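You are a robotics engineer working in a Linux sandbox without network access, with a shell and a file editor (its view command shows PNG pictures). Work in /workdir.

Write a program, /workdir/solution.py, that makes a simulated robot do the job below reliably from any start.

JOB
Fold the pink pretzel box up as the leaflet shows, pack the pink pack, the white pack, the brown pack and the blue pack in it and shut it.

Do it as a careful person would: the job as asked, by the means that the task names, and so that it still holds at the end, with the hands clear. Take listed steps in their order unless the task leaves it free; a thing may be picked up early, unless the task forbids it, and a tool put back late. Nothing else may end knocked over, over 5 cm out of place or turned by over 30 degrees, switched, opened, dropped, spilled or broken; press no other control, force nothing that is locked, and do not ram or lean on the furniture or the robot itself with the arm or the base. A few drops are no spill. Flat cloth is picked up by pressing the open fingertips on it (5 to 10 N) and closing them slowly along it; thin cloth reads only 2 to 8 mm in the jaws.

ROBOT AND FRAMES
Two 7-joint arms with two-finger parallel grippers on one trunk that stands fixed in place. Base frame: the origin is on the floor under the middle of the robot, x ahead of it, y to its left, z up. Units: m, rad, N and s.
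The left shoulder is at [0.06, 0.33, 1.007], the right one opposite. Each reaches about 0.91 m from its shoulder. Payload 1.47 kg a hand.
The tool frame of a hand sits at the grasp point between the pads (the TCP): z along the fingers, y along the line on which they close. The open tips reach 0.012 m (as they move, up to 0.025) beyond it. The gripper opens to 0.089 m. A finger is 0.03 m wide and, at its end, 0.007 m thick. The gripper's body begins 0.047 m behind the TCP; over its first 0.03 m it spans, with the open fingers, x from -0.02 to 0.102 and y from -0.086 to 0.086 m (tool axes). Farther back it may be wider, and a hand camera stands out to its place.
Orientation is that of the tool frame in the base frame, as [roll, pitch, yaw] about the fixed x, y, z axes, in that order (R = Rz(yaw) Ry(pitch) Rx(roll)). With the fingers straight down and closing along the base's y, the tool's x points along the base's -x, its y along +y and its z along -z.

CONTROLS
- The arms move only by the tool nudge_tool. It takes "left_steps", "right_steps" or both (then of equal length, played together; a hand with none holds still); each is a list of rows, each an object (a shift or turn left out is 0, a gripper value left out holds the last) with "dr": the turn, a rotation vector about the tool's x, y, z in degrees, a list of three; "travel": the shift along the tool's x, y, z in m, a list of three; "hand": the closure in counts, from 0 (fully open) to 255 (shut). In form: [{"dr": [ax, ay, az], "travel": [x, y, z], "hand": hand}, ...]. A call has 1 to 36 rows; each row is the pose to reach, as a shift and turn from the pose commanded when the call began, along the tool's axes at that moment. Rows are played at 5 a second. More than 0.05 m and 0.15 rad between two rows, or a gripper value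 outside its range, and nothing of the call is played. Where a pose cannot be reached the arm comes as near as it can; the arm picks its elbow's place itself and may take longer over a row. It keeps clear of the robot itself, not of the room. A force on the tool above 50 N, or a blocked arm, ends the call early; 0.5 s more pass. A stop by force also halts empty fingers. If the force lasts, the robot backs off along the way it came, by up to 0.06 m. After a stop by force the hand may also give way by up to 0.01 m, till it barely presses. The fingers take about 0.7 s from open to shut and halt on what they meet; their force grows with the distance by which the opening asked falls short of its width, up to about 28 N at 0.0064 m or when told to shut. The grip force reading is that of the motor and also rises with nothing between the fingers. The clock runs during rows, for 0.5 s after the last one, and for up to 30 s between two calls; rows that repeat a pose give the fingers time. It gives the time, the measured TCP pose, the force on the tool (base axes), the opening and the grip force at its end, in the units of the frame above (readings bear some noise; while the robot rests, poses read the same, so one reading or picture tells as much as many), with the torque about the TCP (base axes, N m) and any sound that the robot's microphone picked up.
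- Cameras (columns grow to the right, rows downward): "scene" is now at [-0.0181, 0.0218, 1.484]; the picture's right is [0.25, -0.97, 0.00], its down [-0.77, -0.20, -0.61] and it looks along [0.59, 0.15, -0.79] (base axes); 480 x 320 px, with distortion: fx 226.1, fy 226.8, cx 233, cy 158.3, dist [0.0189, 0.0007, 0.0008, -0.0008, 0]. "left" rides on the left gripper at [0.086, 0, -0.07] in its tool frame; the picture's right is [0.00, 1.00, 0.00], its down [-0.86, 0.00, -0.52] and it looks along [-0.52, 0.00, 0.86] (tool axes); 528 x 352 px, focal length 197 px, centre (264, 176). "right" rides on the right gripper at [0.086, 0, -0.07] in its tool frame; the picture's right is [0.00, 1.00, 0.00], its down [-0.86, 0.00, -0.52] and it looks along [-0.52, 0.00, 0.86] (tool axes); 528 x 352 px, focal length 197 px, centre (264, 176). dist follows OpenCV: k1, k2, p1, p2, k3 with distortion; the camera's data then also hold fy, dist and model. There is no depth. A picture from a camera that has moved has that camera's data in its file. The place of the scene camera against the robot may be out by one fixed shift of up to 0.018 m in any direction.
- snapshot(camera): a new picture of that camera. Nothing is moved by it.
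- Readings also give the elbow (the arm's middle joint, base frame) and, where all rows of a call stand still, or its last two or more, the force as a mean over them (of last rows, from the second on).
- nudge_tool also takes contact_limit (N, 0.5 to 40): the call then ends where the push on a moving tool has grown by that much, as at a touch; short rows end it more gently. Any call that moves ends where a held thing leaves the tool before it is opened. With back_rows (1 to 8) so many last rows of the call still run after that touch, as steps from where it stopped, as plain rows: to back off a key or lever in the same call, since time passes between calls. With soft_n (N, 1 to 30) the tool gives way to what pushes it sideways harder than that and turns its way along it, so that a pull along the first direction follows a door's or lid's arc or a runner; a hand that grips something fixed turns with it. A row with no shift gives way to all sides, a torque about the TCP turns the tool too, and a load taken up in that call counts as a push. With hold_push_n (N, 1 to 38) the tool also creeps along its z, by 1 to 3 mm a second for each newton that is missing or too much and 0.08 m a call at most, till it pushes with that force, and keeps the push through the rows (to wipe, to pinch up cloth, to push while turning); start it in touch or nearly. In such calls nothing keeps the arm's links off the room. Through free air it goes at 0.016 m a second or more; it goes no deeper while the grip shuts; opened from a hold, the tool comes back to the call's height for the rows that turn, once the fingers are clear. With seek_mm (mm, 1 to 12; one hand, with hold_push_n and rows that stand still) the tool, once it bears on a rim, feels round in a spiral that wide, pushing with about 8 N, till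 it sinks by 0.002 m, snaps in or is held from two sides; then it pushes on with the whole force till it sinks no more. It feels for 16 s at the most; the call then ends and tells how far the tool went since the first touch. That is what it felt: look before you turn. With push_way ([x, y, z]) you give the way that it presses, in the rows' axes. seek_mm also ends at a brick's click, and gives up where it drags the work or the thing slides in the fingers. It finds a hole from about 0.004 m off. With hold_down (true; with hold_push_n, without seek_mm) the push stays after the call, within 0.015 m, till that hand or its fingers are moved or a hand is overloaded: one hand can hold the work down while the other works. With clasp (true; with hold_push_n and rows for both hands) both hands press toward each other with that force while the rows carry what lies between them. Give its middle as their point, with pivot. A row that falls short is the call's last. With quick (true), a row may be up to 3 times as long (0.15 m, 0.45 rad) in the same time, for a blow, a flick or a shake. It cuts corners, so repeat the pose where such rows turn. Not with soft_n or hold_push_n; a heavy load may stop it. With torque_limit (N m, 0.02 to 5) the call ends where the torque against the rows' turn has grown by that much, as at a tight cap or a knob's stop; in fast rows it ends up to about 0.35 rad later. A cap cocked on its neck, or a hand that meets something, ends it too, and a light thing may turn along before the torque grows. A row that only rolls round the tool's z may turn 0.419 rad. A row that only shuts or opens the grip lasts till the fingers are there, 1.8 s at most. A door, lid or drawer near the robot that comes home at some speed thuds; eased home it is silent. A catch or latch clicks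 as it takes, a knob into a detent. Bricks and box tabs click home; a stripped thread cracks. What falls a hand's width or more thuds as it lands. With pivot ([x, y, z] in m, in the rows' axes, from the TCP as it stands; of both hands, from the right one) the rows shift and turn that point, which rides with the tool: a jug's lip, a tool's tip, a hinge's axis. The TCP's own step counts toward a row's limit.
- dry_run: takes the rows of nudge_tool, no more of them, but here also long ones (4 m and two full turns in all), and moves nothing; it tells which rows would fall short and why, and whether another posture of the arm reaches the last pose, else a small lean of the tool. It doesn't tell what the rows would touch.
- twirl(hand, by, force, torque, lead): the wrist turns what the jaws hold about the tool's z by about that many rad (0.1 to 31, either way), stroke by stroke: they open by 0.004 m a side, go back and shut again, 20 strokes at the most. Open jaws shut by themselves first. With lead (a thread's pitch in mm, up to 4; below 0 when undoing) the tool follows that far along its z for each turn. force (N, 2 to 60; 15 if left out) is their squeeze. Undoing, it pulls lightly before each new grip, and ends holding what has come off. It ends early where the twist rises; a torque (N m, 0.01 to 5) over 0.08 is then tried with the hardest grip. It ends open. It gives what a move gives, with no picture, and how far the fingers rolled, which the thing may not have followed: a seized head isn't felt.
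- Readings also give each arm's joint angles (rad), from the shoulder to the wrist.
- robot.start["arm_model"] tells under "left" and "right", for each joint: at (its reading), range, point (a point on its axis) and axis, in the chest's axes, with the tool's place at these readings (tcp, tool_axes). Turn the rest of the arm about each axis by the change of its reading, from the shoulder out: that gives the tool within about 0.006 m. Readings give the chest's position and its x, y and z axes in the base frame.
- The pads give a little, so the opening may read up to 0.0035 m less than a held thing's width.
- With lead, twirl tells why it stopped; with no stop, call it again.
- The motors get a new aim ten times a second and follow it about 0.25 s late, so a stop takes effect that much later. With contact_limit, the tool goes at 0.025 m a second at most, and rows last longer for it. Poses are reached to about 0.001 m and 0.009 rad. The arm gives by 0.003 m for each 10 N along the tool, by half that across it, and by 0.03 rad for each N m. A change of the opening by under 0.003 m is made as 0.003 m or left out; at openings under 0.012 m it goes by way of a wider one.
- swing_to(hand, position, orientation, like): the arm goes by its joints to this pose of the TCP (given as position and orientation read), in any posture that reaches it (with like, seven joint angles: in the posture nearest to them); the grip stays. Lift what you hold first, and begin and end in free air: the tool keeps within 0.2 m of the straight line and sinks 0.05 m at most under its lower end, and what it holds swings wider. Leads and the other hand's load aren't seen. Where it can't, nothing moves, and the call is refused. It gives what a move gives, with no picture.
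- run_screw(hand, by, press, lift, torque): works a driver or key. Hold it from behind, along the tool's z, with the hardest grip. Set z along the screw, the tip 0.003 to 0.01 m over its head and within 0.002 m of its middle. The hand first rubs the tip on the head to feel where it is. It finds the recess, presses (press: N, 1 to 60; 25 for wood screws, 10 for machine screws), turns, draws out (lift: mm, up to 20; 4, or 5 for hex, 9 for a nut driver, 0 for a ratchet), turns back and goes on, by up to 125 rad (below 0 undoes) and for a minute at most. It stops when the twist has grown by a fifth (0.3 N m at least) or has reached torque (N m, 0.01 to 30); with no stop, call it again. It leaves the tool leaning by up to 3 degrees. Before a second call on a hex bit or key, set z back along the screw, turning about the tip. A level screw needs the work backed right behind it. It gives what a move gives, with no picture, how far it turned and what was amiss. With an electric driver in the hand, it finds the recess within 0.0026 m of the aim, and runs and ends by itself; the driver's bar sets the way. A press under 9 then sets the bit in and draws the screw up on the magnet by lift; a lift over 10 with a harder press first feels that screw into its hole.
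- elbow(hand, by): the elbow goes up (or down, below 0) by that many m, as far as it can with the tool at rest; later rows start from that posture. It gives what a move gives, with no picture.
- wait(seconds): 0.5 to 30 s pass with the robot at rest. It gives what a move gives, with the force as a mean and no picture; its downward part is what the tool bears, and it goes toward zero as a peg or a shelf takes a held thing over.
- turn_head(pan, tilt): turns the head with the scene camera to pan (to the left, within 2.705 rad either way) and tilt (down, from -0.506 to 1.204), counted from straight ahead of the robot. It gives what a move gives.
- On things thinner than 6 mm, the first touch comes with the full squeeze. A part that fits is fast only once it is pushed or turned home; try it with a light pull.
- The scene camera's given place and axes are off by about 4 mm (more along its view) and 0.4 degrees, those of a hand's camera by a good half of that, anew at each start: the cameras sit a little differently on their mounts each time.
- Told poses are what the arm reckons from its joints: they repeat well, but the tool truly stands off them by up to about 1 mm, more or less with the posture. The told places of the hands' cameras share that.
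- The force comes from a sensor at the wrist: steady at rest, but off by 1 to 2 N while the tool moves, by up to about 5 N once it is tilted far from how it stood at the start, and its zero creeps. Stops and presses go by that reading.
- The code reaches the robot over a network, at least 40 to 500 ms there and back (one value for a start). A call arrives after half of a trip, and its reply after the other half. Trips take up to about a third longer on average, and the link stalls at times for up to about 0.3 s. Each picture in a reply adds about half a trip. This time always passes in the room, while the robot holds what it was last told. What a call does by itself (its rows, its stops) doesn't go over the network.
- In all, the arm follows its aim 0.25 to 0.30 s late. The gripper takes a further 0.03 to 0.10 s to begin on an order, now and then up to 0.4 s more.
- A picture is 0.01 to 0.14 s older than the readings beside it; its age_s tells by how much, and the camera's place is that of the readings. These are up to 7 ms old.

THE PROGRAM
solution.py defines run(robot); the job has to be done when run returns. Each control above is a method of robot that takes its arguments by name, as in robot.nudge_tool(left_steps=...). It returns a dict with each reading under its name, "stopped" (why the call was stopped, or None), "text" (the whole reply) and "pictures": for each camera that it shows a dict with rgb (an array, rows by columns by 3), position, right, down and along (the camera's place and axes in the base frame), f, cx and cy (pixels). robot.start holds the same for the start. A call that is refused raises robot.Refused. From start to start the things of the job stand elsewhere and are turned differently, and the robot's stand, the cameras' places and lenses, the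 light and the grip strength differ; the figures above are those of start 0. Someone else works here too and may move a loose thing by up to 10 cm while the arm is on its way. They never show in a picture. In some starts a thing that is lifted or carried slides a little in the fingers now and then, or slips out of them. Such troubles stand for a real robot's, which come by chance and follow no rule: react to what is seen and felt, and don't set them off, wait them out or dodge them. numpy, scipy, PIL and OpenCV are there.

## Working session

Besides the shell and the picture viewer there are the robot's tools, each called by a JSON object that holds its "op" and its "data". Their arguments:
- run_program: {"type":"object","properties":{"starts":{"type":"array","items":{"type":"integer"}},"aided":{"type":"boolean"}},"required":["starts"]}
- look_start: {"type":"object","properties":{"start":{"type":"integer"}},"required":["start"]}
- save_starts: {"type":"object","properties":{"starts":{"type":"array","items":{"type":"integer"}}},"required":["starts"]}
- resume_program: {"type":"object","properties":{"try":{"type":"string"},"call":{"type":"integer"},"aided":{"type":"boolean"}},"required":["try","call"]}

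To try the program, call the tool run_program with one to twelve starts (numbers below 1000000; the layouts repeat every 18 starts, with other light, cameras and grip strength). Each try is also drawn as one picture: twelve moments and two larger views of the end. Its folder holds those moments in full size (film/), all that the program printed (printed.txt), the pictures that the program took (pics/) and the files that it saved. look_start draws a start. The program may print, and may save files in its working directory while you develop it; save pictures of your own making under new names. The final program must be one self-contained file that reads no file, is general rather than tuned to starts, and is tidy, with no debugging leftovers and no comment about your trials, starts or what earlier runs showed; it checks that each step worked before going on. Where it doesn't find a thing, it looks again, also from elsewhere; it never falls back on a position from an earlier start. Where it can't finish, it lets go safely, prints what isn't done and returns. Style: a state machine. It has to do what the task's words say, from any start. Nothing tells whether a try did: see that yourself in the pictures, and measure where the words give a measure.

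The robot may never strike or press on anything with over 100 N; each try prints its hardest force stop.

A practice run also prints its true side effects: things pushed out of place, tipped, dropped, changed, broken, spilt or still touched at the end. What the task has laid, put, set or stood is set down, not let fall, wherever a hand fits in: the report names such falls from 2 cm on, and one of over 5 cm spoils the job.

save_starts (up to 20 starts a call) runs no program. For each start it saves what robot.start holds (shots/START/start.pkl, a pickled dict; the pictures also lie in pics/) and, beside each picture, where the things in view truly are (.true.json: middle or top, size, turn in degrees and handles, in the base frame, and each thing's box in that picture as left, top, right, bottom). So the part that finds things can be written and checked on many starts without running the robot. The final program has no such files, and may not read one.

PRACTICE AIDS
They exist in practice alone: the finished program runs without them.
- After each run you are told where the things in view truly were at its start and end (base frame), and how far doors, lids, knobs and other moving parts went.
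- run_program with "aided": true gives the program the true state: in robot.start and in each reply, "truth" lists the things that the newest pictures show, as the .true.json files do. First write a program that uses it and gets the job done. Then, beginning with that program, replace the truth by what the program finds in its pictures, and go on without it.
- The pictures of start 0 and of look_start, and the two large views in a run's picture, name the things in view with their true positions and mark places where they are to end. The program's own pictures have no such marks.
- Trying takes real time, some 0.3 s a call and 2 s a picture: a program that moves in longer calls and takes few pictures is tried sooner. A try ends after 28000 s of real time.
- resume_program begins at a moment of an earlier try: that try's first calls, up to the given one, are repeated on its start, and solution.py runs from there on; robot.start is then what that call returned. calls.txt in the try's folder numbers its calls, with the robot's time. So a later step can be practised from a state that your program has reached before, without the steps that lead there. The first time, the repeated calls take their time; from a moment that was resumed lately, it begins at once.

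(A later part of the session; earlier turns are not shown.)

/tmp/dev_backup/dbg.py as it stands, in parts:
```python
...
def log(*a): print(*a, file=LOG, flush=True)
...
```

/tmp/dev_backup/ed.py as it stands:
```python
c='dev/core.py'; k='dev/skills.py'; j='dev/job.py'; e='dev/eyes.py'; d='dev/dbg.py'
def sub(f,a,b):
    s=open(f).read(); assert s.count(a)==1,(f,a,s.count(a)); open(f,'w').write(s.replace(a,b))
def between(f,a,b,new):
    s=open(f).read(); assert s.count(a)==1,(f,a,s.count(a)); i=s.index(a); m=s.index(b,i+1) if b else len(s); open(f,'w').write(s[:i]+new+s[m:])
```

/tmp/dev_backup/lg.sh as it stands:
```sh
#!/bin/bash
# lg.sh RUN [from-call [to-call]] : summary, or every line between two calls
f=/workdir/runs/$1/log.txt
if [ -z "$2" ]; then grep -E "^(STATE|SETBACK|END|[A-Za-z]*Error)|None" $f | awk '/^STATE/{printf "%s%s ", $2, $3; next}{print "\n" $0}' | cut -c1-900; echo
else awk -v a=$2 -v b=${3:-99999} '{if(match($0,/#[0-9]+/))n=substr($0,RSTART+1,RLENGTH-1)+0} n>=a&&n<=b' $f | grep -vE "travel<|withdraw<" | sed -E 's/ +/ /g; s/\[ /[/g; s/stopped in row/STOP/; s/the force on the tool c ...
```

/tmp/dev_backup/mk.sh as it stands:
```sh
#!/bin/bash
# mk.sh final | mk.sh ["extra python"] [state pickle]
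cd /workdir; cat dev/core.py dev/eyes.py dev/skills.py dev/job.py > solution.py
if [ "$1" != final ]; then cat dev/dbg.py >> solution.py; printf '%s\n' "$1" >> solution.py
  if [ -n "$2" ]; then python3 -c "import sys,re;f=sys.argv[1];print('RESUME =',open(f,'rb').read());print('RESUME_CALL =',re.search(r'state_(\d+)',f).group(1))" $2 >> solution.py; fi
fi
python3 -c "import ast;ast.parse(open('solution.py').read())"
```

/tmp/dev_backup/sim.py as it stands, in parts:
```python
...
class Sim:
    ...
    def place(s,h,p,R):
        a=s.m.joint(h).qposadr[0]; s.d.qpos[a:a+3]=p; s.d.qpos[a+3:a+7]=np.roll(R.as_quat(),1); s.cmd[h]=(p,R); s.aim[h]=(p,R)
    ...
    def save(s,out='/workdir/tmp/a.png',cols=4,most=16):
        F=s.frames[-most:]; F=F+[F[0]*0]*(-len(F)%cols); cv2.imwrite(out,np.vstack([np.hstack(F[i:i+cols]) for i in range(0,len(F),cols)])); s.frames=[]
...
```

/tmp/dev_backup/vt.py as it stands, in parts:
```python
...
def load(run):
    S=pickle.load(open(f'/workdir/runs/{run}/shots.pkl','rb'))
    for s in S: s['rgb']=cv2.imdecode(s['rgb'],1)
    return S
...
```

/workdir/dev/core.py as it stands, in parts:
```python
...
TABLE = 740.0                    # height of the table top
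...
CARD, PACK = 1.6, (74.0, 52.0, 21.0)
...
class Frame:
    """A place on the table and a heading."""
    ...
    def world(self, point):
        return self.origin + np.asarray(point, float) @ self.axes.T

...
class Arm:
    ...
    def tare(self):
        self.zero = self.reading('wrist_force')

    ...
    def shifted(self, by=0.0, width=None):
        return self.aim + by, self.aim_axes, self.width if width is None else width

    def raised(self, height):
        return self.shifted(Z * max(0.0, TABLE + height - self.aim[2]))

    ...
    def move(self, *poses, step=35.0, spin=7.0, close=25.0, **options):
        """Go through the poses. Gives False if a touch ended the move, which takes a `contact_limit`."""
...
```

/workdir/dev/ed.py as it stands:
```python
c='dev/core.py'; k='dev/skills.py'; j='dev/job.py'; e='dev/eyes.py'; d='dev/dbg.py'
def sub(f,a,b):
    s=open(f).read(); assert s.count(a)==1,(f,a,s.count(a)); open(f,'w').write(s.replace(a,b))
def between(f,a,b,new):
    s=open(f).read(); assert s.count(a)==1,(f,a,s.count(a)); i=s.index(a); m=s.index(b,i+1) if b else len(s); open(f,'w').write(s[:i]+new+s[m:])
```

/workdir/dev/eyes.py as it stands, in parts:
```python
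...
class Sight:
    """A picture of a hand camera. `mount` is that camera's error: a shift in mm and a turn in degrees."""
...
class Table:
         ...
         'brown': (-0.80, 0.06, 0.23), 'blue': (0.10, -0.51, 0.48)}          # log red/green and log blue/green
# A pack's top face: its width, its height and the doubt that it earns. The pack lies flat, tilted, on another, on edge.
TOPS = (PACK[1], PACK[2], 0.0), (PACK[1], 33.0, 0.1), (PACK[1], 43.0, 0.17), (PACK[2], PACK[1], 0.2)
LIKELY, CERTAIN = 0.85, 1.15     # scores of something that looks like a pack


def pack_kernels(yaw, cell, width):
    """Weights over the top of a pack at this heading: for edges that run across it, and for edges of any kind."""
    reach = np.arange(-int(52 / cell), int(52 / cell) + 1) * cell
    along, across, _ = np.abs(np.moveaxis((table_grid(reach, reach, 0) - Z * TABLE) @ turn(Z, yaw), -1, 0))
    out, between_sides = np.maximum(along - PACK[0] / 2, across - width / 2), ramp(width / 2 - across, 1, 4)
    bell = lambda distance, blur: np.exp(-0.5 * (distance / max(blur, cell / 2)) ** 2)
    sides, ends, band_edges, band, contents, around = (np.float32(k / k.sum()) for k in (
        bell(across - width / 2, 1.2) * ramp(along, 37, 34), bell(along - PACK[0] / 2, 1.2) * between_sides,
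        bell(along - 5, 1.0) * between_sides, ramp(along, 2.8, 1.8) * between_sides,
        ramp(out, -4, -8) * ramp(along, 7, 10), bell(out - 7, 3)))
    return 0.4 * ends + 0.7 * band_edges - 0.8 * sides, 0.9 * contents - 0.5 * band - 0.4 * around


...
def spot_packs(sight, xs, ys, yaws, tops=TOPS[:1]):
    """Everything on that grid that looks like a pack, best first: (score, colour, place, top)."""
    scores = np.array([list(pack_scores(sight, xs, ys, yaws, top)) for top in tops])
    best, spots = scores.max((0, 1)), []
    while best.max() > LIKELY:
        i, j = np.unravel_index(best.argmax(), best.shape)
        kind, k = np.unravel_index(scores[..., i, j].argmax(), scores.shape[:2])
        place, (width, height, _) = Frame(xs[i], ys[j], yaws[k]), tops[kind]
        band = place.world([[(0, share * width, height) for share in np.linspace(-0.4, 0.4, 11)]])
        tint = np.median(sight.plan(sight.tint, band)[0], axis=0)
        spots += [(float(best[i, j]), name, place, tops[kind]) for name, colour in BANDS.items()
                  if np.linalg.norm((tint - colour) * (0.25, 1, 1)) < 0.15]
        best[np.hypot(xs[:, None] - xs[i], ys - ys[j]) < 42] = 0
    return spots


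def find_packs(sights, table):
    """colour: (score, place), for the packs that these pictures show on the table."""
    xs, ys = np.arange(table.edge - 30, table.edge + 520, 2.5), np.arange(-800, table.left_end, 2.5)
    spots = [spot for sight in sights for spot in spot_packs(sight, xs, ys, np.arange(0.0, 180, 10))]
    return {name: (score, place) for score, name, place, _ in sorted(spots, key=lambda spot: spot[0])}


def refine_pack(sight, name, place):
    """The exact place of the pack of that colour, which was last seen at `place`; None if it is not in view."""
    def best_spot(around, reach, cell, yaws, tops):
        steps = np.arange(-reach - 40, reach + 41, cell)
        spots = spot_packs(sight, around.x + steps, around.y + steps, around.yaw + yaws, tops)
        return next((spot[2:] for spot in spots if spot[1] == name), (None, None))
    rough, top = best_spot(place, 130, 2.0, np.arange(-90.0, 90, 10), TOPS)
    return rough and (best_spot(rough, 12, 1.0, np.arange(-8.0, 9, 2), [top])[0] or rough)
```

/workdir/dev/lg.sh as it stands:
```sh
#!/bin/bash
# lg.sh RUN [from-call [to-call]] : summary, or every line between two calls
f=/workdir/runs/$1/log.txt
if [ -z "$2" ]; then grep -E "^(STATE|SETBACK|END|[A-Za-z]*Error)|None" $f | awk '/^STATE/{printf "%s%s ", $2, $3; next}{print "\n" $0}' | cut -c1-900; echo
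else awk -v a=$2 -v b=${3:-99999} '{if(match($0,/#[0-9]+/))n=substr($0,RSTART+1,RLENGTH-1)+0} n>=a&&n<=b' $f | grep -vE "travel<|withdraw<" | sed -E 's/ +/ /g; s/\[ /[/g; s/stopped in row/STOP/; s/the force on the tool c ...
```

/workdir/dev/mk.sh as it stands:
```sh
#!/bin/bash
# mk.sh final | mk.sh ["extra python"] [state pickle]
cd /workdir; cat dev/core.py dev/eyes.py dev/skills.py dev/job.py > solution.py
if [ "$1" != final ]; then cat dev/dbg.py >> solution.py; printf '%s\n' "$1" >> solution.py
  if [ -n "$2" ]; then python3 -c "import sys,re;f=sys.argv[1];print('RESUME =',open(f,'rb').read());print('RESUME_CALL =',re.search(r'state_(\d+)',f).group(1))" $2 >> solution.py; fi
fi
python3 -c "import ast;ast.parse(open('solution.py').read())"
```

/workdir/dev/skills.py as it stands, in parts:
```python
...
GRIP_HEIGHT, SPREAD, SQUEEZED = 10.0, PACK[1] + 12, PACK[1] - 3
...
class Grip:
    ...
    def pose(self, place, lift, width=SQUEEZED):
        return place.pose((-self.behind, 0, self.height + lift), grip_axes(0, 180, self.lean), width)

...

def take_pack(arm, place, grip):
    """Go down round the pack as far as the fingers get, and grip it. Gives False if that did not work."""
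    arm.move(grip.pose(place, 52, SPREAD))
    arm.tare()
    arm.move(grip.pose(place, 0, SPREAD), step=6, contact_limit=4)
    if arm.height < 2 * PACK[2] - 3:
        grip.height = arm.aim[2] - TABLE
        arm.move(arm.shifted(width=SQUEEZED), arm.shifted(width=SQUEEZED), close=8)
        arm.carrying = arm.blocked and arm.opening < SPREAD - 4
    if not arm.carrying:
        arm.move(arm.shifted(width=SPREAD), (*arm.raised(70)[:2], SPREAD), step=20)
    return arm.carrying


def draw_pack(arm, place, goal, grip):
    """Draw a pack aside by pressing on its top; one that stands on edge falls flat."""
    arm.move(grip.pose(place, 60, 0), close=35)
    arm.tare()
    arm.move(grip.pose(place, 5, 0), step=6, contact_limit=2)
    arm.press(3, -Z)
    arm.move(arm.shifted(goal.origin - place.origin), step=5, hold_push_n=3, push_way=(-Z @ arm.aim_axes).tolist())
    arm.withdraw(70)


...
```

```bash
cd /workdir; dev/lg.sh 097_start124; n=$(grep -m1 "STATE fill" runs/097_start124/log.txt | sed -E 's/.*#([0-9]+).*/\1/'); dev/lg.sh 097_start124 $n $((n+58)) | cut -c1-150; python3 -c "
from PIL import Image
im=Image.open('runs/097_start119/film.png'); im.crop((0,600,1280,1000)).save('/tmp/b.png')"
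```

```text
survey#0 clear#13 clear#18 clear#30 clear#43 clear#56 clear#69 clear#82 align#82 fold_sides#145 fold_ears#174 raise_front#217 lock_front#225 align#277 raise_back#289 fold_wings#333 
  FIT [51] None 0.00 err  [580 19 17.8] 
fill#384 
SETBACK fill the right hand lost what it held
survey#400 clear#408 align#408 fill#410 fill#433 fill#456 fill#479 shut#497 
END 965.6 []

STATE fill #384 t715
 #385 t719 r approach<pick_up [-183. -221.6 109.8] F[-0.1 0.1 -0.1] w0.0 
 #386 t720 r move<travel [-180.8 -222.3 106.1] F[0.3 -0.3 -0.4] w64.0 
 PACK pink 57 guess [495 -250 0.0] seen [495 -250 0.0] err [0. 0.] z 0 tilt 0
 #388 t722 r move<look_at_pack [-182.9 -221.8 65. ] F[-0. -0.1 0.1] w64.0 
 PACK pink 58 guess [495 -250 0.0] seen [496 -250 0.0] err [-1. 0.] z 0 tilt 0
 #390 t725 r move<take_pack [-162.8 -227.4 62.4] F[0.7 -0. 0. ] w64.0 
 #391 t728 r move<take_pack [-163. -228. 10.] F[-0.4 -0.3 -0.3] w64.0 
 #392 t729 r move<take_pack [-162.8 -228.1 12.5] F[-0.4 -0.2 -0.1] w52.0 
 #393 t730 r move<carry_pack [-162.5 -227.9 38. ] F[-0.1 -0.4 -0.3] w52.0 
 #394 t732 r move<glide [-70.3 -191.3 39.5] F[-0.9 -0. 2.8] w48.0 STOP 8 (right hand): the held thing left the tool; the commanded pose is now the 
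SETBACK fill the right hand lost what it held
 #395 t734 r move<open_up [-69.8 -191. 29. ] F[-0.4 -0.6 0.1] w88.4 
 #396 t736 r move<withdraw [-69.9 -190.6 65. ] F[-0.6 0.1 -0.1] w88.4 
 #397 t738 r move<withdraw [-70.3 -191.1 149.6] F[-0.5 -0. 0. ] w88.4 
 #398 t739 l move<open_up [11. 290. 164.9] F[0.3 0.7 -0.2] w88.4 
 #399 t741 l move<withdraw [10.7 290.1 189.6] F[-0. 0.6 -0.1] w88.4 
 #400 t742 l move<withdraw [10.8 290.1 189.3] F[0.2 0.8 -0.4] w88.4 
STATE survey #400 t742
 #401 t743 l move<travel [11.2 290.1 240. ] F[-0.2 0.7 -0.7] w88.4 
 #402 t744 l survey<g [9.1 283.1 285. ] F[1.4 0.6 0. ] w88.4 
 #403 t746 l move<travel [4.5 285.2 296.3] F[1.9 0.6 0.2] w0.0 
 #404 t747 r move<travel [-70.7 -190.4 240. ] F[-0.2 -0.5 -0.6] w88.4 
 #405 t750 r survey<g [-152.8 -210.5 284.7] F[-0.6 -0.3 0.2] w88.4 
 #406 t751 r move<travel [-157.6 -209. 295.8] F[-0.6 -0.3 -0.2] w0.0 
 FIT [59, 60] [580 18 17.8] 0.94 err [-0.3 -0.5] -0.2 fl=82(79) fbe=94(92) fw=89(92) nbe=96(92) nw=87(90) 
 FIT [59, 60] [580 18 17.8] 0.94 err [-0.3 -0.5] -0.2 fl=82(79) fbe=94(92) fw=89(92) nbe=96(92) nw=87(90) 
 FIT [59, 60] [580 18 17.8] 0.94 err [-0.3 -0.5] -0.2 fl=82(79) fbe=94(92) fw=89(92) nbe=96(92) nw=87(90) 
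 table 446.0 606.0 {'white': '[541 -492 0.0]', 'blue': '[688 -478 90.0]', 'brown': '[496 -380 0.0]', 'pink': '[564 -182 50.0]'} [-0.4 0.7 -1.9 -0.1 0.
STATE clear #408 t751
STATE align #408 t751
 #409 t756 l stand_by<align [10.6 290.1 164.8] F[-0. 0.5 -0.1] w0.0 
 FIT [61] [580 18 18.1] 0.84 err [-0.2 -0.7] 0.2 fl=82(79) fbe=94(92) fw=89(92) nbe=96(92) nw=81(90) 
STATE fill #410 t756
 #411 t759 r approach<pick_up [-93.7 -195.7 109.5] F[-1.1 0.5 0.2] w0.0 
 #412 t761 r move<travel [-92.8 -194.9 105.7] F[-0.5 -0.3 -0.4] w64.0 
 PACK pink 62 guess [564 -182 50.0] seen [562 -186 50.0] err [1.5 0.6] z 20 tilt 0
 #414 t763 r move<look_at_pack [-97.1 -199.3 64.9] F[-0.5 -0. -0.2] w64.0 
 PACK pink 63 guess [562 -186 50.0] seen [562 -186 50.0] err [2.1 -0.2] z 20 tilt 0
 #416 t765 r move<take_pack [-80.4 -188.8 62.1] F[-0.4 -0.4 -0.2] w64.0 
 #417 t768 r move<take_pack [-80.6 -188.5 9.6] F[0.1 0.3 0. ] w64.0 
 #418 t770 r move<take_pack [-80.9 -188.4 13.2] F[0.2 0.2 -0.4] w51.6 
 #419 t771 r move<carry_pack [-81. -188.4 38. ] F[0. 0.1 -0.4] w51.6 
 #420 t773 r move<glide [22.8 -154.5 37.9] F[0.1 -0. -0.2] w51.6 
 #421 t774 r move<carry_pack [22.2 -154.6 75.8] F[-0.1 0. -0.5] w51.6 
 #422 t777 r move<glide [21.8 -33.4 76.8] F[0.2 0.3 -0.1] w51.6 
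 FIT [64] [580 18 18.2] 0.88 err [-0.3 -0.5] 0.3 fl=82(79) fbe=94(92) fw=89 nbe=97(92) nw=81 
 #424 t781 r move<set_pack_down [21.8 -32.7 14. ] F[-0.3 -0. 0.5] w51.6 
 #425 t783 r move<set_pack_down [21.1 -33.2 67.3] F[-0.3 -0.1 0. ] w57.6 
 #426 t785 r move<look_at_pack [21.8 -52.7 79.6] F[-0.3 -0.3 0.3] w64.8 
 PACK pink 65 guess [611 -7 108.1] seen [610 -6 108.1] err [-0.3 0. ] z 2 tilt 0
 #428 t788 r move<push_pack [-24.7 -33.6 34.8] F[0.1 0.2 0.2] w0.0 
 #429 t789 r move<lower [-24.1 -33. 8.9] F[0.2 -0.2 0.4] w0.0 
 #430 t792 r move<push_pack [-1.2 -33.3 9.6] F[-0.1 0.1 -0.1] w0.0 
 #431 t794 r move<push_pack [-0.6 -33.1 64.7] F[-0.1 -0.1 0. ] w0.0 
 #432 t796 r move<look_at_pack [44.6 -49.7 75.8] F[0.2 -0.1 0.1] w64.0 
 PACK pink 66 guess [633 0 108.1] seen [631 0 108.1] err [0.5 -0.4] z 2 tilt 0
STATE fill #433 t796
 #434 t799 r move<travel [44.9 -52.9 109.1] F[-0. -0.4 0.3] w64.0 
 #435 t802 r approach<pick_up [-214.1 -466.8 110.7] F[-0.7 0.1 -0.3] w64.0 
 PACK white 67 guess [541 -492 0.0] seen [541 -496 0.0] err [0. 0.5] z 0 tilt 0
 #437 t804 r move<look_at_pack [-215. -469.8 65.2] F[-0.5 0.1 0.4] w64.0 
 PACK white 68 guess [541 -496 0.0] seen [541 -496 0.0] err [0. 0.5] z 0 tilt 0
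 #439 t807 r move<take_pack [-196.7 -475.3 62.5] F[-0.4 -0.1 0.2] w64.0 
 #440 t810 r move<take_pack [-196.8 -475.7 10.2] F[0.6 0.1 -0.1] w64.0 
 #441 t812 r move<take_pack [-196.7 -475.4 12.5] F[0.2 0. -0.5] w52.0 
 #442 t813 r move<carry_pack [-196.8 -475.4 38.8] F[0.3 0.2 -0.7] w52.0 
```

```bash
cd /workdir && dev/lg.sh 097_start119 492 | cut -c1-150; python3 - <<'E'
exec(open('/workdir/dev/vt.py').read())
A=load('097_start119'); B=load('097_start118')
ims=[A[-2]['rgb'][...,::-1],A[-1]['rgb'][...,::-1],B[-2]['rgb'][...,::-1],B[-1]['rgb'][...,::-1]]
cv2.imwrite('/tmp/a.png',np.vstack([np.hstack(ims[:2]),np.hstack(ims[2:])]))
E
```

```text
 #492 t777 l move<tip_lid [0.3 115.2 65.9] F[0.2 0.2 -0.5] w0.0 bw=61 
 #493 t778 l move<tip_lid [-0.2 96.5 71. ] F[-0.2 0.2 -0.5] w0.0 bw=75 
 #494 t779 l move<tip_lid [-0. 79.4 70.9] F[-0.2 -0.2 0.2] w0.0 li=40 bw=87 
 #495 t780 l move<tip_lid [-0.5 73.2 69.9] F[0.9 0.5 0.6] w0.0 bw=90 li=45 
 #496 t782 l move<tip_lid [0.2 62. 70. ] F[-0.6 -0.3 1. ] w0.0 li=60 
 #497 t784 l move<tip_lid [0.5 38. 78.9] F[-0.2 -0.2 0.4] w0.0 li=64 
 #498 t786 l move<tip_lid [-0.1 4.6 90. ] F[-0.1 -0.4 0.1] w0.0 li=67 
 #499 t788 r move<steer_flap [0. -90.5 58.9] F[0.3 -0.7 -1.3] w88.9 fl=100 
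 #500 t789 l move<tip_lid [-0.5 1.2 80.3] F[-0.1 -0.7 0.4] w0.0 fl=107 li=74 
 #501 t790 l move<tip_lid [-0. -0.5 73.8] F[0.1 -0.3 0.8] w0.0 li=78 
 #502 t793 r move<shut [-0.2 -200.4 130.3] F[0.5 -0.3 -0.1] w88.9 fl=97 
 #503 t794 l move<press_lid_home [-0.3 -2.1 61. ] F[-0.4 -0.8 -0.2] w0.0 li=87 fl=93 
 #504 t797 l move<press [-0.1 -3.4 52.5] F[-2.3 2.2 7.7] w0.0 li=92 fl=89 
 #505 t799 l move<withdraw [-0.4 -3.7 78.2] F[0.3 0. 0. ] w0.0 
 #506 t800 l move<withdraw [-0.6 -2.8 109.1] F[0.5 -0.1 -0.3] w0.0 
 #507 t802 l stand_by<shut [10. 289.3 280.1] F[0.4 -0. 0. ] w0.0 
 #509 t804 r stand_by<shut [10.1 -189.9 164.7] F[-0.1 0.3 -0.4] w88.9 
 READ [79] lid 92.0 91.8
END 804.2 []
```

View /tmp/a.png

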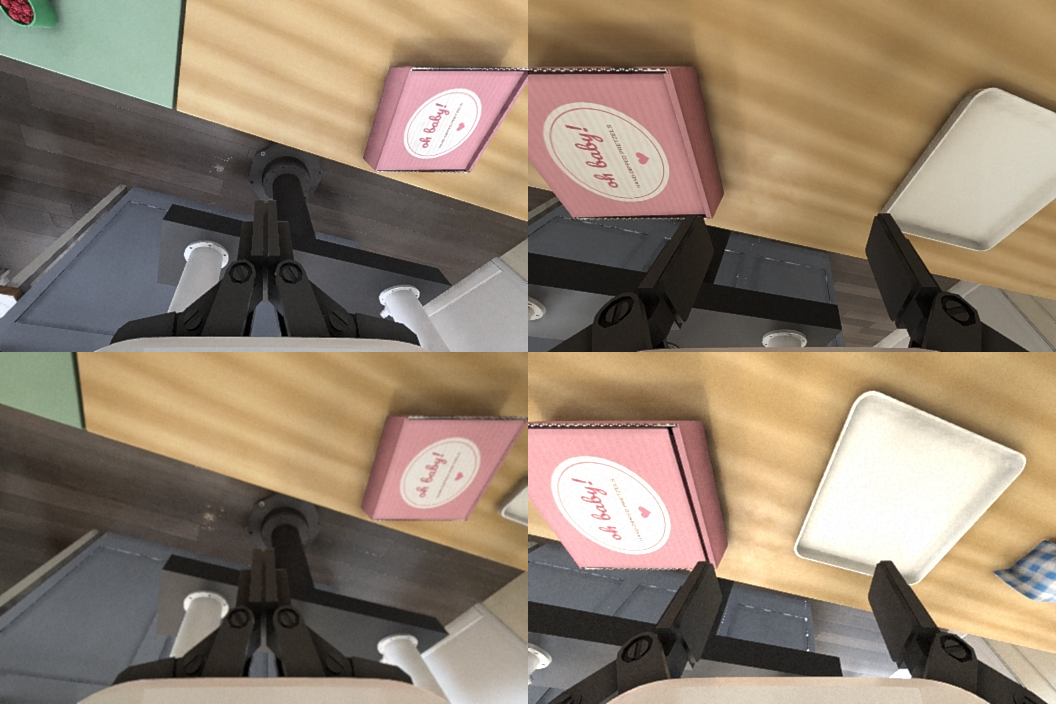

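```bash
cd /workdir && cat dev/vt.py | head -30; python3 - <<'E'
exec(open('/workdir/dev/vt.py').read())
A=load('097_start124')
ims=[A[i]['rgb'][...,::-1] for i in (60,63)]
cv2.imwrite('/tmp/a.png',np.hstack(ims))
for i in (63,64):
  for t in A[i]['truth']:
    if t['name'] in('pink pack','white tray'): print(i,t)
E
```

```text
import pickle,time,json
exec(open('/workdir/dev/core.py').read()); exec(open('/workdir/dev/eyes.py').read())
np.set_printoptions(precision=2,suppress=True,linewidth=150)
def true_box(T):
    P='pink pretzel box'; A=[(0,0)]; B=[T[P]['centre'][:2]]
    for n,uv in (('lid',(0,224.6)),('lid flap',(0,330.5)),('back wall',(0,114.1)),('front wall',(0,-114.1)),('wall top',(0,-143.5)),('left side',(-110.5,0)),('right side',(110.5,0))):
        if P+' '+n in T and abs(T[P+' '+n]['centre'][2]-.741)<.0015: A.append(uv); B.append(T[P+' '+n]['centre'][:2])
    A=np.array(A,float)@(1,1j); B=np.array(B)*1000@(1,1j)
    r=np.vdot(A-A.mean(),B-B.mean()); r=r/abs(r) if len(A)>1 else np.exp(1j*math.radians(T[P]['yaw'])); c=B.mean()-r*A.mean()
    return Box(c.real,c.imag,math.degrees(np.angle(r)))
def draw(s,pic,box,scale=2):
    im=cv2.resize(np.asarray(pic['rgb'],np.uint8)[...,::-1],None,fx=scale,fy=scale,interpolation=cv2.INTER_CUBIC)
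    for c,_ in box.faces().values():
        cv2.polylines(im,[np.round(np.clip((s.project(c)+.5)*scale-.5,-4000,4000)*16).astype(np.int32)],True,(0,255,0),1,cv2.LINE_AA,4)
    return im
NAMES = {'left side': 'near side', 'right side': 'far side', 'lid flap': 'flap', 'left lid wing': 'near wing', 'right lid wing': 'far wing',
         **{f'{a} {e} ear': f'{b} {e} ear' for a, b in (('left', 'near'), ('right', 'far')) for e in ENDS}}
def load(run):
    S=pickle.load(open(f'/workdir/runs/{run}/shots.pkl','rb'))
    for s in S: s['rgb']=cv2.imdecode(s['rgb'],1)
    return S
def tbox(s):
    T={NAMES.get(n,n):t for t in s['truth'] for n in [t['name'].replace('pink pretzel box ','')]}
    if 'pink pretzel box' not in T: return None
    t=T['pink pretzel box']; A=[(0,0)]; B=[t['centre'][:2]]
    for n, uv in (('back wall', (0, WALL)), ('front wall', (0, -WALL)), ('far side', (SIDE, 0)), ('near side', (-SIDE, 0))):
        if n in T: A.append(uv); B.append(T[n]['pivot'][:2])
    A = np.array(A, float) @ (1, 1j); B = np.array(B) * 1000 @ (1, 1j)
    r = np.vdot(A - A.mean(), B - B.mean()); r = r / abs(r) if len(A) > 2 else np.exp(1j * math.radians(t['yaw'])); c = B.mean() - r * A.mean()
    return Box(c.real, c.imag, math.degrees(np.angle(r)), {**s['box'][3], **{n:t['now'] for n,t in T.items() if n in PANELS}})
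63 {'name': 'pink pack', 'centre': [0.563, -0.185, 0.77], 'size': [0.052, 0.074, 0.021], 'yaw': -40.0, 'tilt': 0, 'foot_top_z': [0.76, 0.781]}
63 {'name': 'white tray', 'centre': [0.66, -0.29, 0.75], 'size': [0.215, 0.215, 0.02], 'yaw': -90.0, 'tilt': 0, 'foot_top_z': [0.74, 0.76]}
64 {'name': 'pink pack', 'centre': [0.61, -0.006, 0.839], 'size': [0.052, 0.074, 0.021], 'yaw': 18.0, 'tilt': 0, 'foot_top_z': [0.828, 0.85]}
```

View /tmp/a.png

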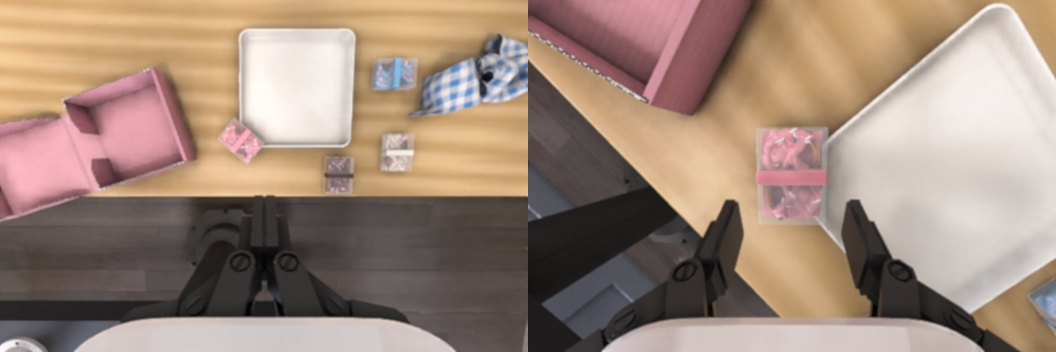

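```bash
cd /workdir && python3 - <<'E'
exec(open('dev/ed.py').read())
sub(e,'''def pack_kernels(yaw, cell, width):''','''class Pack(Frame):
    """A pack as it was seen: its place, and which of the TOPS it showed."""

    def __init__(self, x, y, yaw, top):
        super().__init__(x, y, yaw)
        self.top = top


def pack_kernels(yaw, cell, width):''')
sub(e,'''# A pack's top face: its width, its height and the doubt that it earns. The pack lies flat, tilted, on another, on edge.
TOPS = (PACK[1], PACK[2], 0.0), (PACK[1], 33.0, 0.1), (PACK[1], 43.0, 0.17), (PACK[2], PACK[1], 0.2)
''','''# A pack's top face, by the way that it lies: its width, its height and the doubt that it earns.
FLAT, TILTED, PERCHED, ON_EDGE = TOPS = (52.0, 21.0, 0.0), (52.0, 33.0, 0.1), (52.0, 43.0, 0.17), (21.0, 52.0, 0.2)
''')
sub(e,'''best first: (score, colour, place, top)."""''','''best first: (score, colour, pack)."""''')
sub(e,'''        place, (width, height, _) = Frame(xs[i], ys[j], yaws[k]), tops[kind]
        band = place.world(''','''        pack, (width, height, _) = Pack(xs[i], ys[j], yaws[k], tops[kind]), tops[kind]
        band = pack.world(''')
sub(e,"name, place, tops[kind]) for name, colour","name, pack) for name, colour")
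sub(e,'''    """colour: (score, place), for the packs''','''    """colour: (score, pack), for the packs''')
sub(e,"    return {name: (score, place) for score, name, place, _ in sorted(","    return {name: (score, pack) for score, name, pack in sorted(")
sub(e,'''        return next((spot[2:] for spot in spots if spot[1] == name), (None, None))
    rough, top = best_spot(place, 130, 2.0, np.arange(-90.0, 90, 10), TOPS)
    return rough and (best_spot(rough, 12, 1.0, np.arange(-8.0, 9, 2), [top])[0] or rough)''','''        return next((pack for _, colour, pack in spots if colour == name), None)
    rough = best_spot(place, 130, 2.0, np.arange(-90.0, 90, 10), TOPS)
    return rough and (best_spot(rough, 12, 1.0, np.arange(-8.0, 9, 2), [rough.top]) or rough)''')
E
cat > /tmp/tops.py <<'E'
import re,glob,collections
exec(open('/workdir/dev/vt.py').read())
C=collections.Counter()
for f in sorted(glob.glob('runs/*/log.txt')):
    run=f.split('/')[1]
    if int(run[:3])<67: continue
    L=[m for l in open(f) for m in [re.search(r'PACK (\w+) (\d+) guess \[([^\]]*)\].* z (-?\d+) tilt (\S+)',l)] if m]
    L=[m for i,m in enumerate(L) if int(m[4])>4 or (int(run[:3])==97 and i%4==0)]
    if not L: continue
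    try: A=load(run)
    except Exception: continue
    for m in L:
        s=A[int(m[2])]; p=refine_pack(Sight(s,s['mount']),m[1],Frame(*map(float,m[3].split())))
        if int(m[4])>4: print(run,m[2],m[1],'z',m[4],'tilt',m[5],'eye',round(s['position'][2]*1000-740),p and p.top[:2])
        else: C[p and p.top[:2]]+=1
print(C)
E
python3 /tmp/tops.py | tail -50
```

```text
074_start6 5 pink z 11 tilt 27 eye 226 (52.0, 21.0)
074_start6 6 pink z 11 tilt 27 eye 181 (52.0, 21.0)
074_start6 10 pink z 10 tilt 23 eye 226 (52.0, 21.0)
074_start6 11 pink z 10 tilt 23 eye 181 (52.0, 21.0)
075_start6 5 pink z 14 tilt 20 eye 226 (52.0, 21.0)
075_start6 6 pink z 14 tilt 20 eye 181 (52.0, 21.0)
075_start6 19 white z 13 tilt 13 eye 226 (52.0, 21.0)
075_start6 20 white z 13 tilt 13 eye 181 (52.0, 21.0)
076_start1 33 blue z 23 tilt 0 eye 226 (52.0, 33.0)
076_start1 34 blue z 23 tilt 0 eye 181 (52.0, 33.0)
076_start1 38 blue z 14 tilt 28 eye 226 (52.0, 21.0)
076_start1 39 blue z 14 tilt 28 eye 181 (52.0, 21.0)
097_start124 62 pink z 20 tilt 0 eye 226 (52.0, 33.0)
097_start124 63 pink z 20 tilt 0 eye 180 (52.0, 33.0)
Counter({(52.0, 21.0): 81})
```

```bash
cd /workdir && python3 - <<'E'
exec(open('dev/ed.py').read())
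sub(e,'''# A pack's top face, by the way that it lies: its width, its height and the doubt that it earns.
FLAT, TILTED, PERCHED, ON_EDGE = TOPS = (52.0, 21.0, 0.0), (52.0, 33.0, 0.1), (52.0, 43.0, 0.17), (21.0, 52.0, 0.2)
''','''# A pack's top face: its width, its height and the doubt that it earns. The pack lies flat, tilted, on another, on edge.
TOPS = (PACK[1], PACK[2], 0.0), (PACK[1], 33.0, 0.1), (PACK[1], 43.0, 0.17), (PACK[2], PACK[1], 0.2)
''')
sub(e,'''        self.top = top
''','''        self.top, self.lies_flat = top, top == TOPS[0]
''')
between(k,'def take_pack(arm, place, grip):','def draw_pack','''def take_pack(arm, pack, grip):
    """Go down round the pack, less far at first if it lies on something, and grip it. Gives False if that failed."""
    arm.move(grip.pose(pack, 52, SPREAD))
    for lift in (0,) if pack.lies_flat else (17, 0):
        arm.tare()
        arm.move(grip.pose(pack, lift, SPREAD), step=6, contact_limit=4)
        if arm.height > 2 * PACK[2] - 3:
            break
        height = arm.aim[2] - TABLE
        arm.move(arm.shifted(width=SQUEEZED), arm.shifted(width=SQUEEZED), close=8)
        if arm.blocked and arm.opening < SPREAD - 4:
            arm.carrying, grip.height = True, height
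            return True
        arm.move(arm.shifted(width=SPREAD))
    arm.move(arm.raised(70), step=20)
    return False


''')
E
grep -n "state_" -r runs/097_start124 -l --include=none; ls runs/097_start124 | grep state_4; dev/mk.sh "MAX_FAILS=8" runs/097_start124/state_410_fill.pkl
```

```text
state_400_survey.pkl
state_408_align.pkl
state_408_clear.pkl
state_410_fill.pkl
state_433_fill.pkl
state_43_clear.pkl
state_456_fill.pkl
state_479_fill.pkl
state_497_shut.pkl
```

{"op": "resume_program", "data": {"try": "097_start124", "call": 410, "aided": true}}

```text
start 124: the program ran to its end; ended at 962 s after 120 calls; force stops 0; side effects: none; picture: runs/098_start124/film.png
truly, at the start (base frame, m): pink pretzel box middle [0.611, 0.21, 0.741], turned 21.0 degrees; pink pack middle [0.526, -0.001, 0.75], turned -94.0 degrees; pink pretzel box inside top [0.61, 0.211, 0.742], turned 21.0 degrees; white pack middle [0.544, -0.12, 0.75], turned 100.0 degrees; brown pack middle [0.709, -0.01, 0.75], turned 83.0 degrees; blue pack middle [0.692, -0.115, 0.75], turned -27.0 degrees; pink pretzel box left back ear middle [0.467, 0.277, 0.741], turned to 0.0 degrees (shut 90.0, open 0.0); pink pretzel box left side middle [0.507, 0.171, 0.741], turned to -0.0 degrees (shut 90.0, open 0.0); pink pretzel box left lid wing middle [0.435, 0.388, 0.741], turned to 0.0 degrees (shut 90.0, open 0.0); pink pretzel box back wall middle [0.57, 0.317, 0.741], turned to -0.0 degrees (shut 90.0, open 0.0); pink pretzel box lid middle [0.531, 0.42, 0.741], turned to 0.0 degrees (shut 90.0, open 0.0); pink pretzel box left front ear middle [0.548, 0.064, 0.741], turned to -0.0 degrees (shut 90.0, open 0.0); white tray middle [0.66, -0.29, 0.75], turned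 -90.0 degrees; pink pretzel box front wall middle [0.651, 0.103, 0.741], turned to -0.0 degrees (shut 90.0, open 0.0); pink pretzel box lid flap middle [0.494, 0.52, 0.741], turned to 0.0 degrees (shut 90.0, open 0.0); pink pretzel box right back ear middle [0.674, 0.355, 0.741], turned to 0.0 degrees (shut 90.0, open 0.0)
truly, at the end (base frame, m): pink pretzel box middle [0.58, 0.018, 0.741], turned 18.0 degrees; pink pretzel box wall top middle [0.607, -0.063, 0.795], turned to 85.7 degrees (shut 90.0, open 0.0); pink pretzel box front wall middle [0.607, -0.065, 0.768], turned to 89.5 degrees (shut 90.0, open 0.0); pink pretzel box lid flap middle [0.605, -0.057, 0.774], turned to 88.3 degrees (shut 90.0, open 0.0); pink pretzel box inner wall middle [0.606, -0.06, 0.769], turned to 93.5 degrees (shut 90.0, open 0.0); pink pretzel box right front ear middle [0.658, -0.046, 0.768], turned to 89.6 degrees (shut 90.0, open 0.0); white tray middle [0.66, -0.29, 0.75], turned -90.0 degrees; pink pretzel box lid middle [0.579, 0.023, 0.796], turned to 91.5 degrees (shut 90.0, open 0.0); pink pretzel box right lid wing middle [0.655, 0.044, 0.774], turned to 91.9 degrees (shut 90.0, open 0.0); pink pretzel box right side middle [0.66, 0.044, 0.768], turned to 90.3 degrees (shut 90.0, open 0.0); pink pretzel box left lid wing middle [0.504, -0.006, 0.774], turned to 90.3 degrees (shut 90.0, open 0.0); pink pretzel box left side middle [0.501, -0.008, 0.768], turned to 89.4 degrees (shut 90.0, open 0.0); pink pretzel box back wall middle [0.553, 0.101, 0.768], turned to 87.8 degrees (shut 90.0, open 0.0)
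truly, parts that move: pink pretzel box left back ear turns from 90 (shut) to 0 (open) degrees: 0 at the start, -9.1 to 172 on the way, 91.5 at the end; pink pretzel box left side turns from 90 (shut) to 0 (open) degrees: -0 at the start, -0 to 143.3 on the way, 89.4 at the end; pink pretzel box left lid wing turns from 90 (shut) to 0 (open) degrees: 0 at the start, -0.1 to 172 on the way, 90.3 at the end; pink pretzel box back wall turns from 90 (shut) to 0 (open) degrees: -0 at the start, -2.6 to 90.5 on the way, 87.8 at the end; pink pretzel box lid turns from 90 (shut) to 0 (open) degrees: 0 at the start, 0 to 91.6 on the way, 91.5 at the end; pink pretzel box left front ear turns from 90 (shut) to 0 (open) degrees: -0 at the start, -9.1 to 165.5 on the way, 89.6 at the end; pink pretzel box front wall turns from 90 (shut) to 0 (open) degrees: -0 at the start, -0 to 96.1 on the way, 89.5 at the end; pink pretzel box lid flap turns from 90 (shut) to 0 (open) degrees: 0 at the start, -16.9 to 152.5 on the way, 88.3 at the end
Done.
```

```bash
cd /workdir; python3 dev/margins.py 97 | grep -vE "^(lower|fit err)" ; grep -B3 -A3 "None" runs/097_start124/log.txt | cut -c1-150; dev/mk.sh "MAX_FAILS=8"
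```

```text
NONE fold_wings                    n=   3 min   1.00 (097/120) med   1.00 max   1.00 (097/124)
agree align                        n=  71 min   0.84 (097/124) med   0.94 max   0.95 (097/124)
agree fill                         n=  52 min   0.81 (098/124) med   0.92 max   0.93 (097/123)
agree fold_ears                    n=  61 min   0.89 (097/118) med   0.94 max   0.95 (097/125)
agree fold_sides                   n=  62 min   0.86 (097/123) med   0.94 max   0.95 (097/124)
agree fold_wings                   n=  83 min   0.70 (097/124) med   0.92 max   0.94 (097/125)
agree lock_front                   n=  36 min   0.89 (097/122) med   0.92 max   0.93 (097/125)
agree raise_back                   n=  48 min   0.92 (097/120) med   0.94 max   0.94 (097/125)
agree raise_front                  n=  12 min   0.90 (097/114) med   0.92 max   0.94 (097/120)
agree shut                         n=  39 min   0.80 (098/124) med   0.92 max   0.93 (097/122)
agree survey                       n=  30 min   0.93 (097/125) med   0.97 max   0.99 (097/123)
front wall grip w                  n=  24 min   6.30 (097/119) med   6.40 max   6.50 (097/123)
hold z fold_ears l wFalse          n=  12 min   2.10 (097/123) med   2.50 max   2.70 (097/125)
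hold z fold_sides r wFalse         n=  12 min   3.20 (097/114) med   3.40 max   4.30 (097/115)
hold z fold_wings r wFalse         n=  12 min   1.80 (097/121) med   2.35 max   3.30 (097/115)
hold z lock_front l wTrue          n=  12 min  40.90 (097/122) med  41.80 max  42.10 (097/125)
hold z raise_back r wFalse         n=  12 min   1.30 (097/116) med   1.65 max   2.70 (097/115)
lid height                         n=  13 min  52.10 (097/122) med  52.50 max  52.80 (097/121)
pack err clear                     n= 114 min   0.00 (097/114) med   1.00 max   3.25 (097/118)
pack err fill                      n= 197 min   0.00 (097/114) med   1.00 max   2.90 (097/122)
pack w                             n= 108 min  51.60 (097/124) med  52.00 max  52.40 (097/116)
pull F                             n=  12 min  -9.00 (097/114) med  -7.45 max  -3.00 (097/118)
read far back ear fold_ears        n=  13 min  32.00 (097/115) med  84.00 max 100.00 (097/117)
read far front ear fold_ears       n=  12 min  48.00 (097/114) med  48.00 max 100.00 (097/116)
read far side fold_sides           n=  14 min   4.00 (097/115) med  72.00 max  76.00 (097/124)
read far wing fold_wings           n=  14 min  12.00 (097/115) med  88.00 max  92.00 (097/125)
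read flap fold_wings               n=  12 min  76.00 (097/114) med  80.00 max  84.00 (097/120)
read front wall raise_front        n=  12 min  40.00 (097/122) med  44.00 max  44.00 (097/125)
read lid shut                      n=  13 min  88.00 (097/121) med  92.00 max  92.00 (098/124)
read near back ear fold_ears       n=  12 min  84.00 (097/114) med  84.00 max  84.00 (097/125)
read near front ear fold_ears      n=  12 min  84.00 (097/114) med  84.00 max  84.00 (097/125)
read near side fold_sides          n=  12 min  72.00 (097/122) med  76.00 max  76.00 (097/125)
read near wing fold_wings          n=  12 min  88.00 (097/116) med  92.00 max  92.00 (097/125)
roll w                             n=  12 min   6.30 (097/119) med   6.40 max   6.50 (097/123)
tip_lid F                          n= 117 min   0.14 (097/117) med   0.81 max   3.16 (097/124)
   #357 t664 l move<fold_panel [ 49.9 248.4  70.4] F[-0.1  0.1 -0.6] w88.4 fw=92  
   #358 t665 l move<fold [ 88.3 248.  150.6] F[ 0.6  0.2 -0.8] w88.4   
  READ [51] far wing 88.0 92.0
  FIT [51] None 0.00 err  [580 19 17.8] 
   #360 t667 l fold_panel<fold [-89.1 247.9 110.2] F[ 0.6  0.4 -0.9] w88.4   
   #361 t669 l move<travel [-89.2 248.1  22.8] F[ 0.2  0.2 -0.8] w88.4   
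   #362 t670 l move<lower [-85.2 248.2   0.9] F[-0.   0.3  0.3] w88.4   
```

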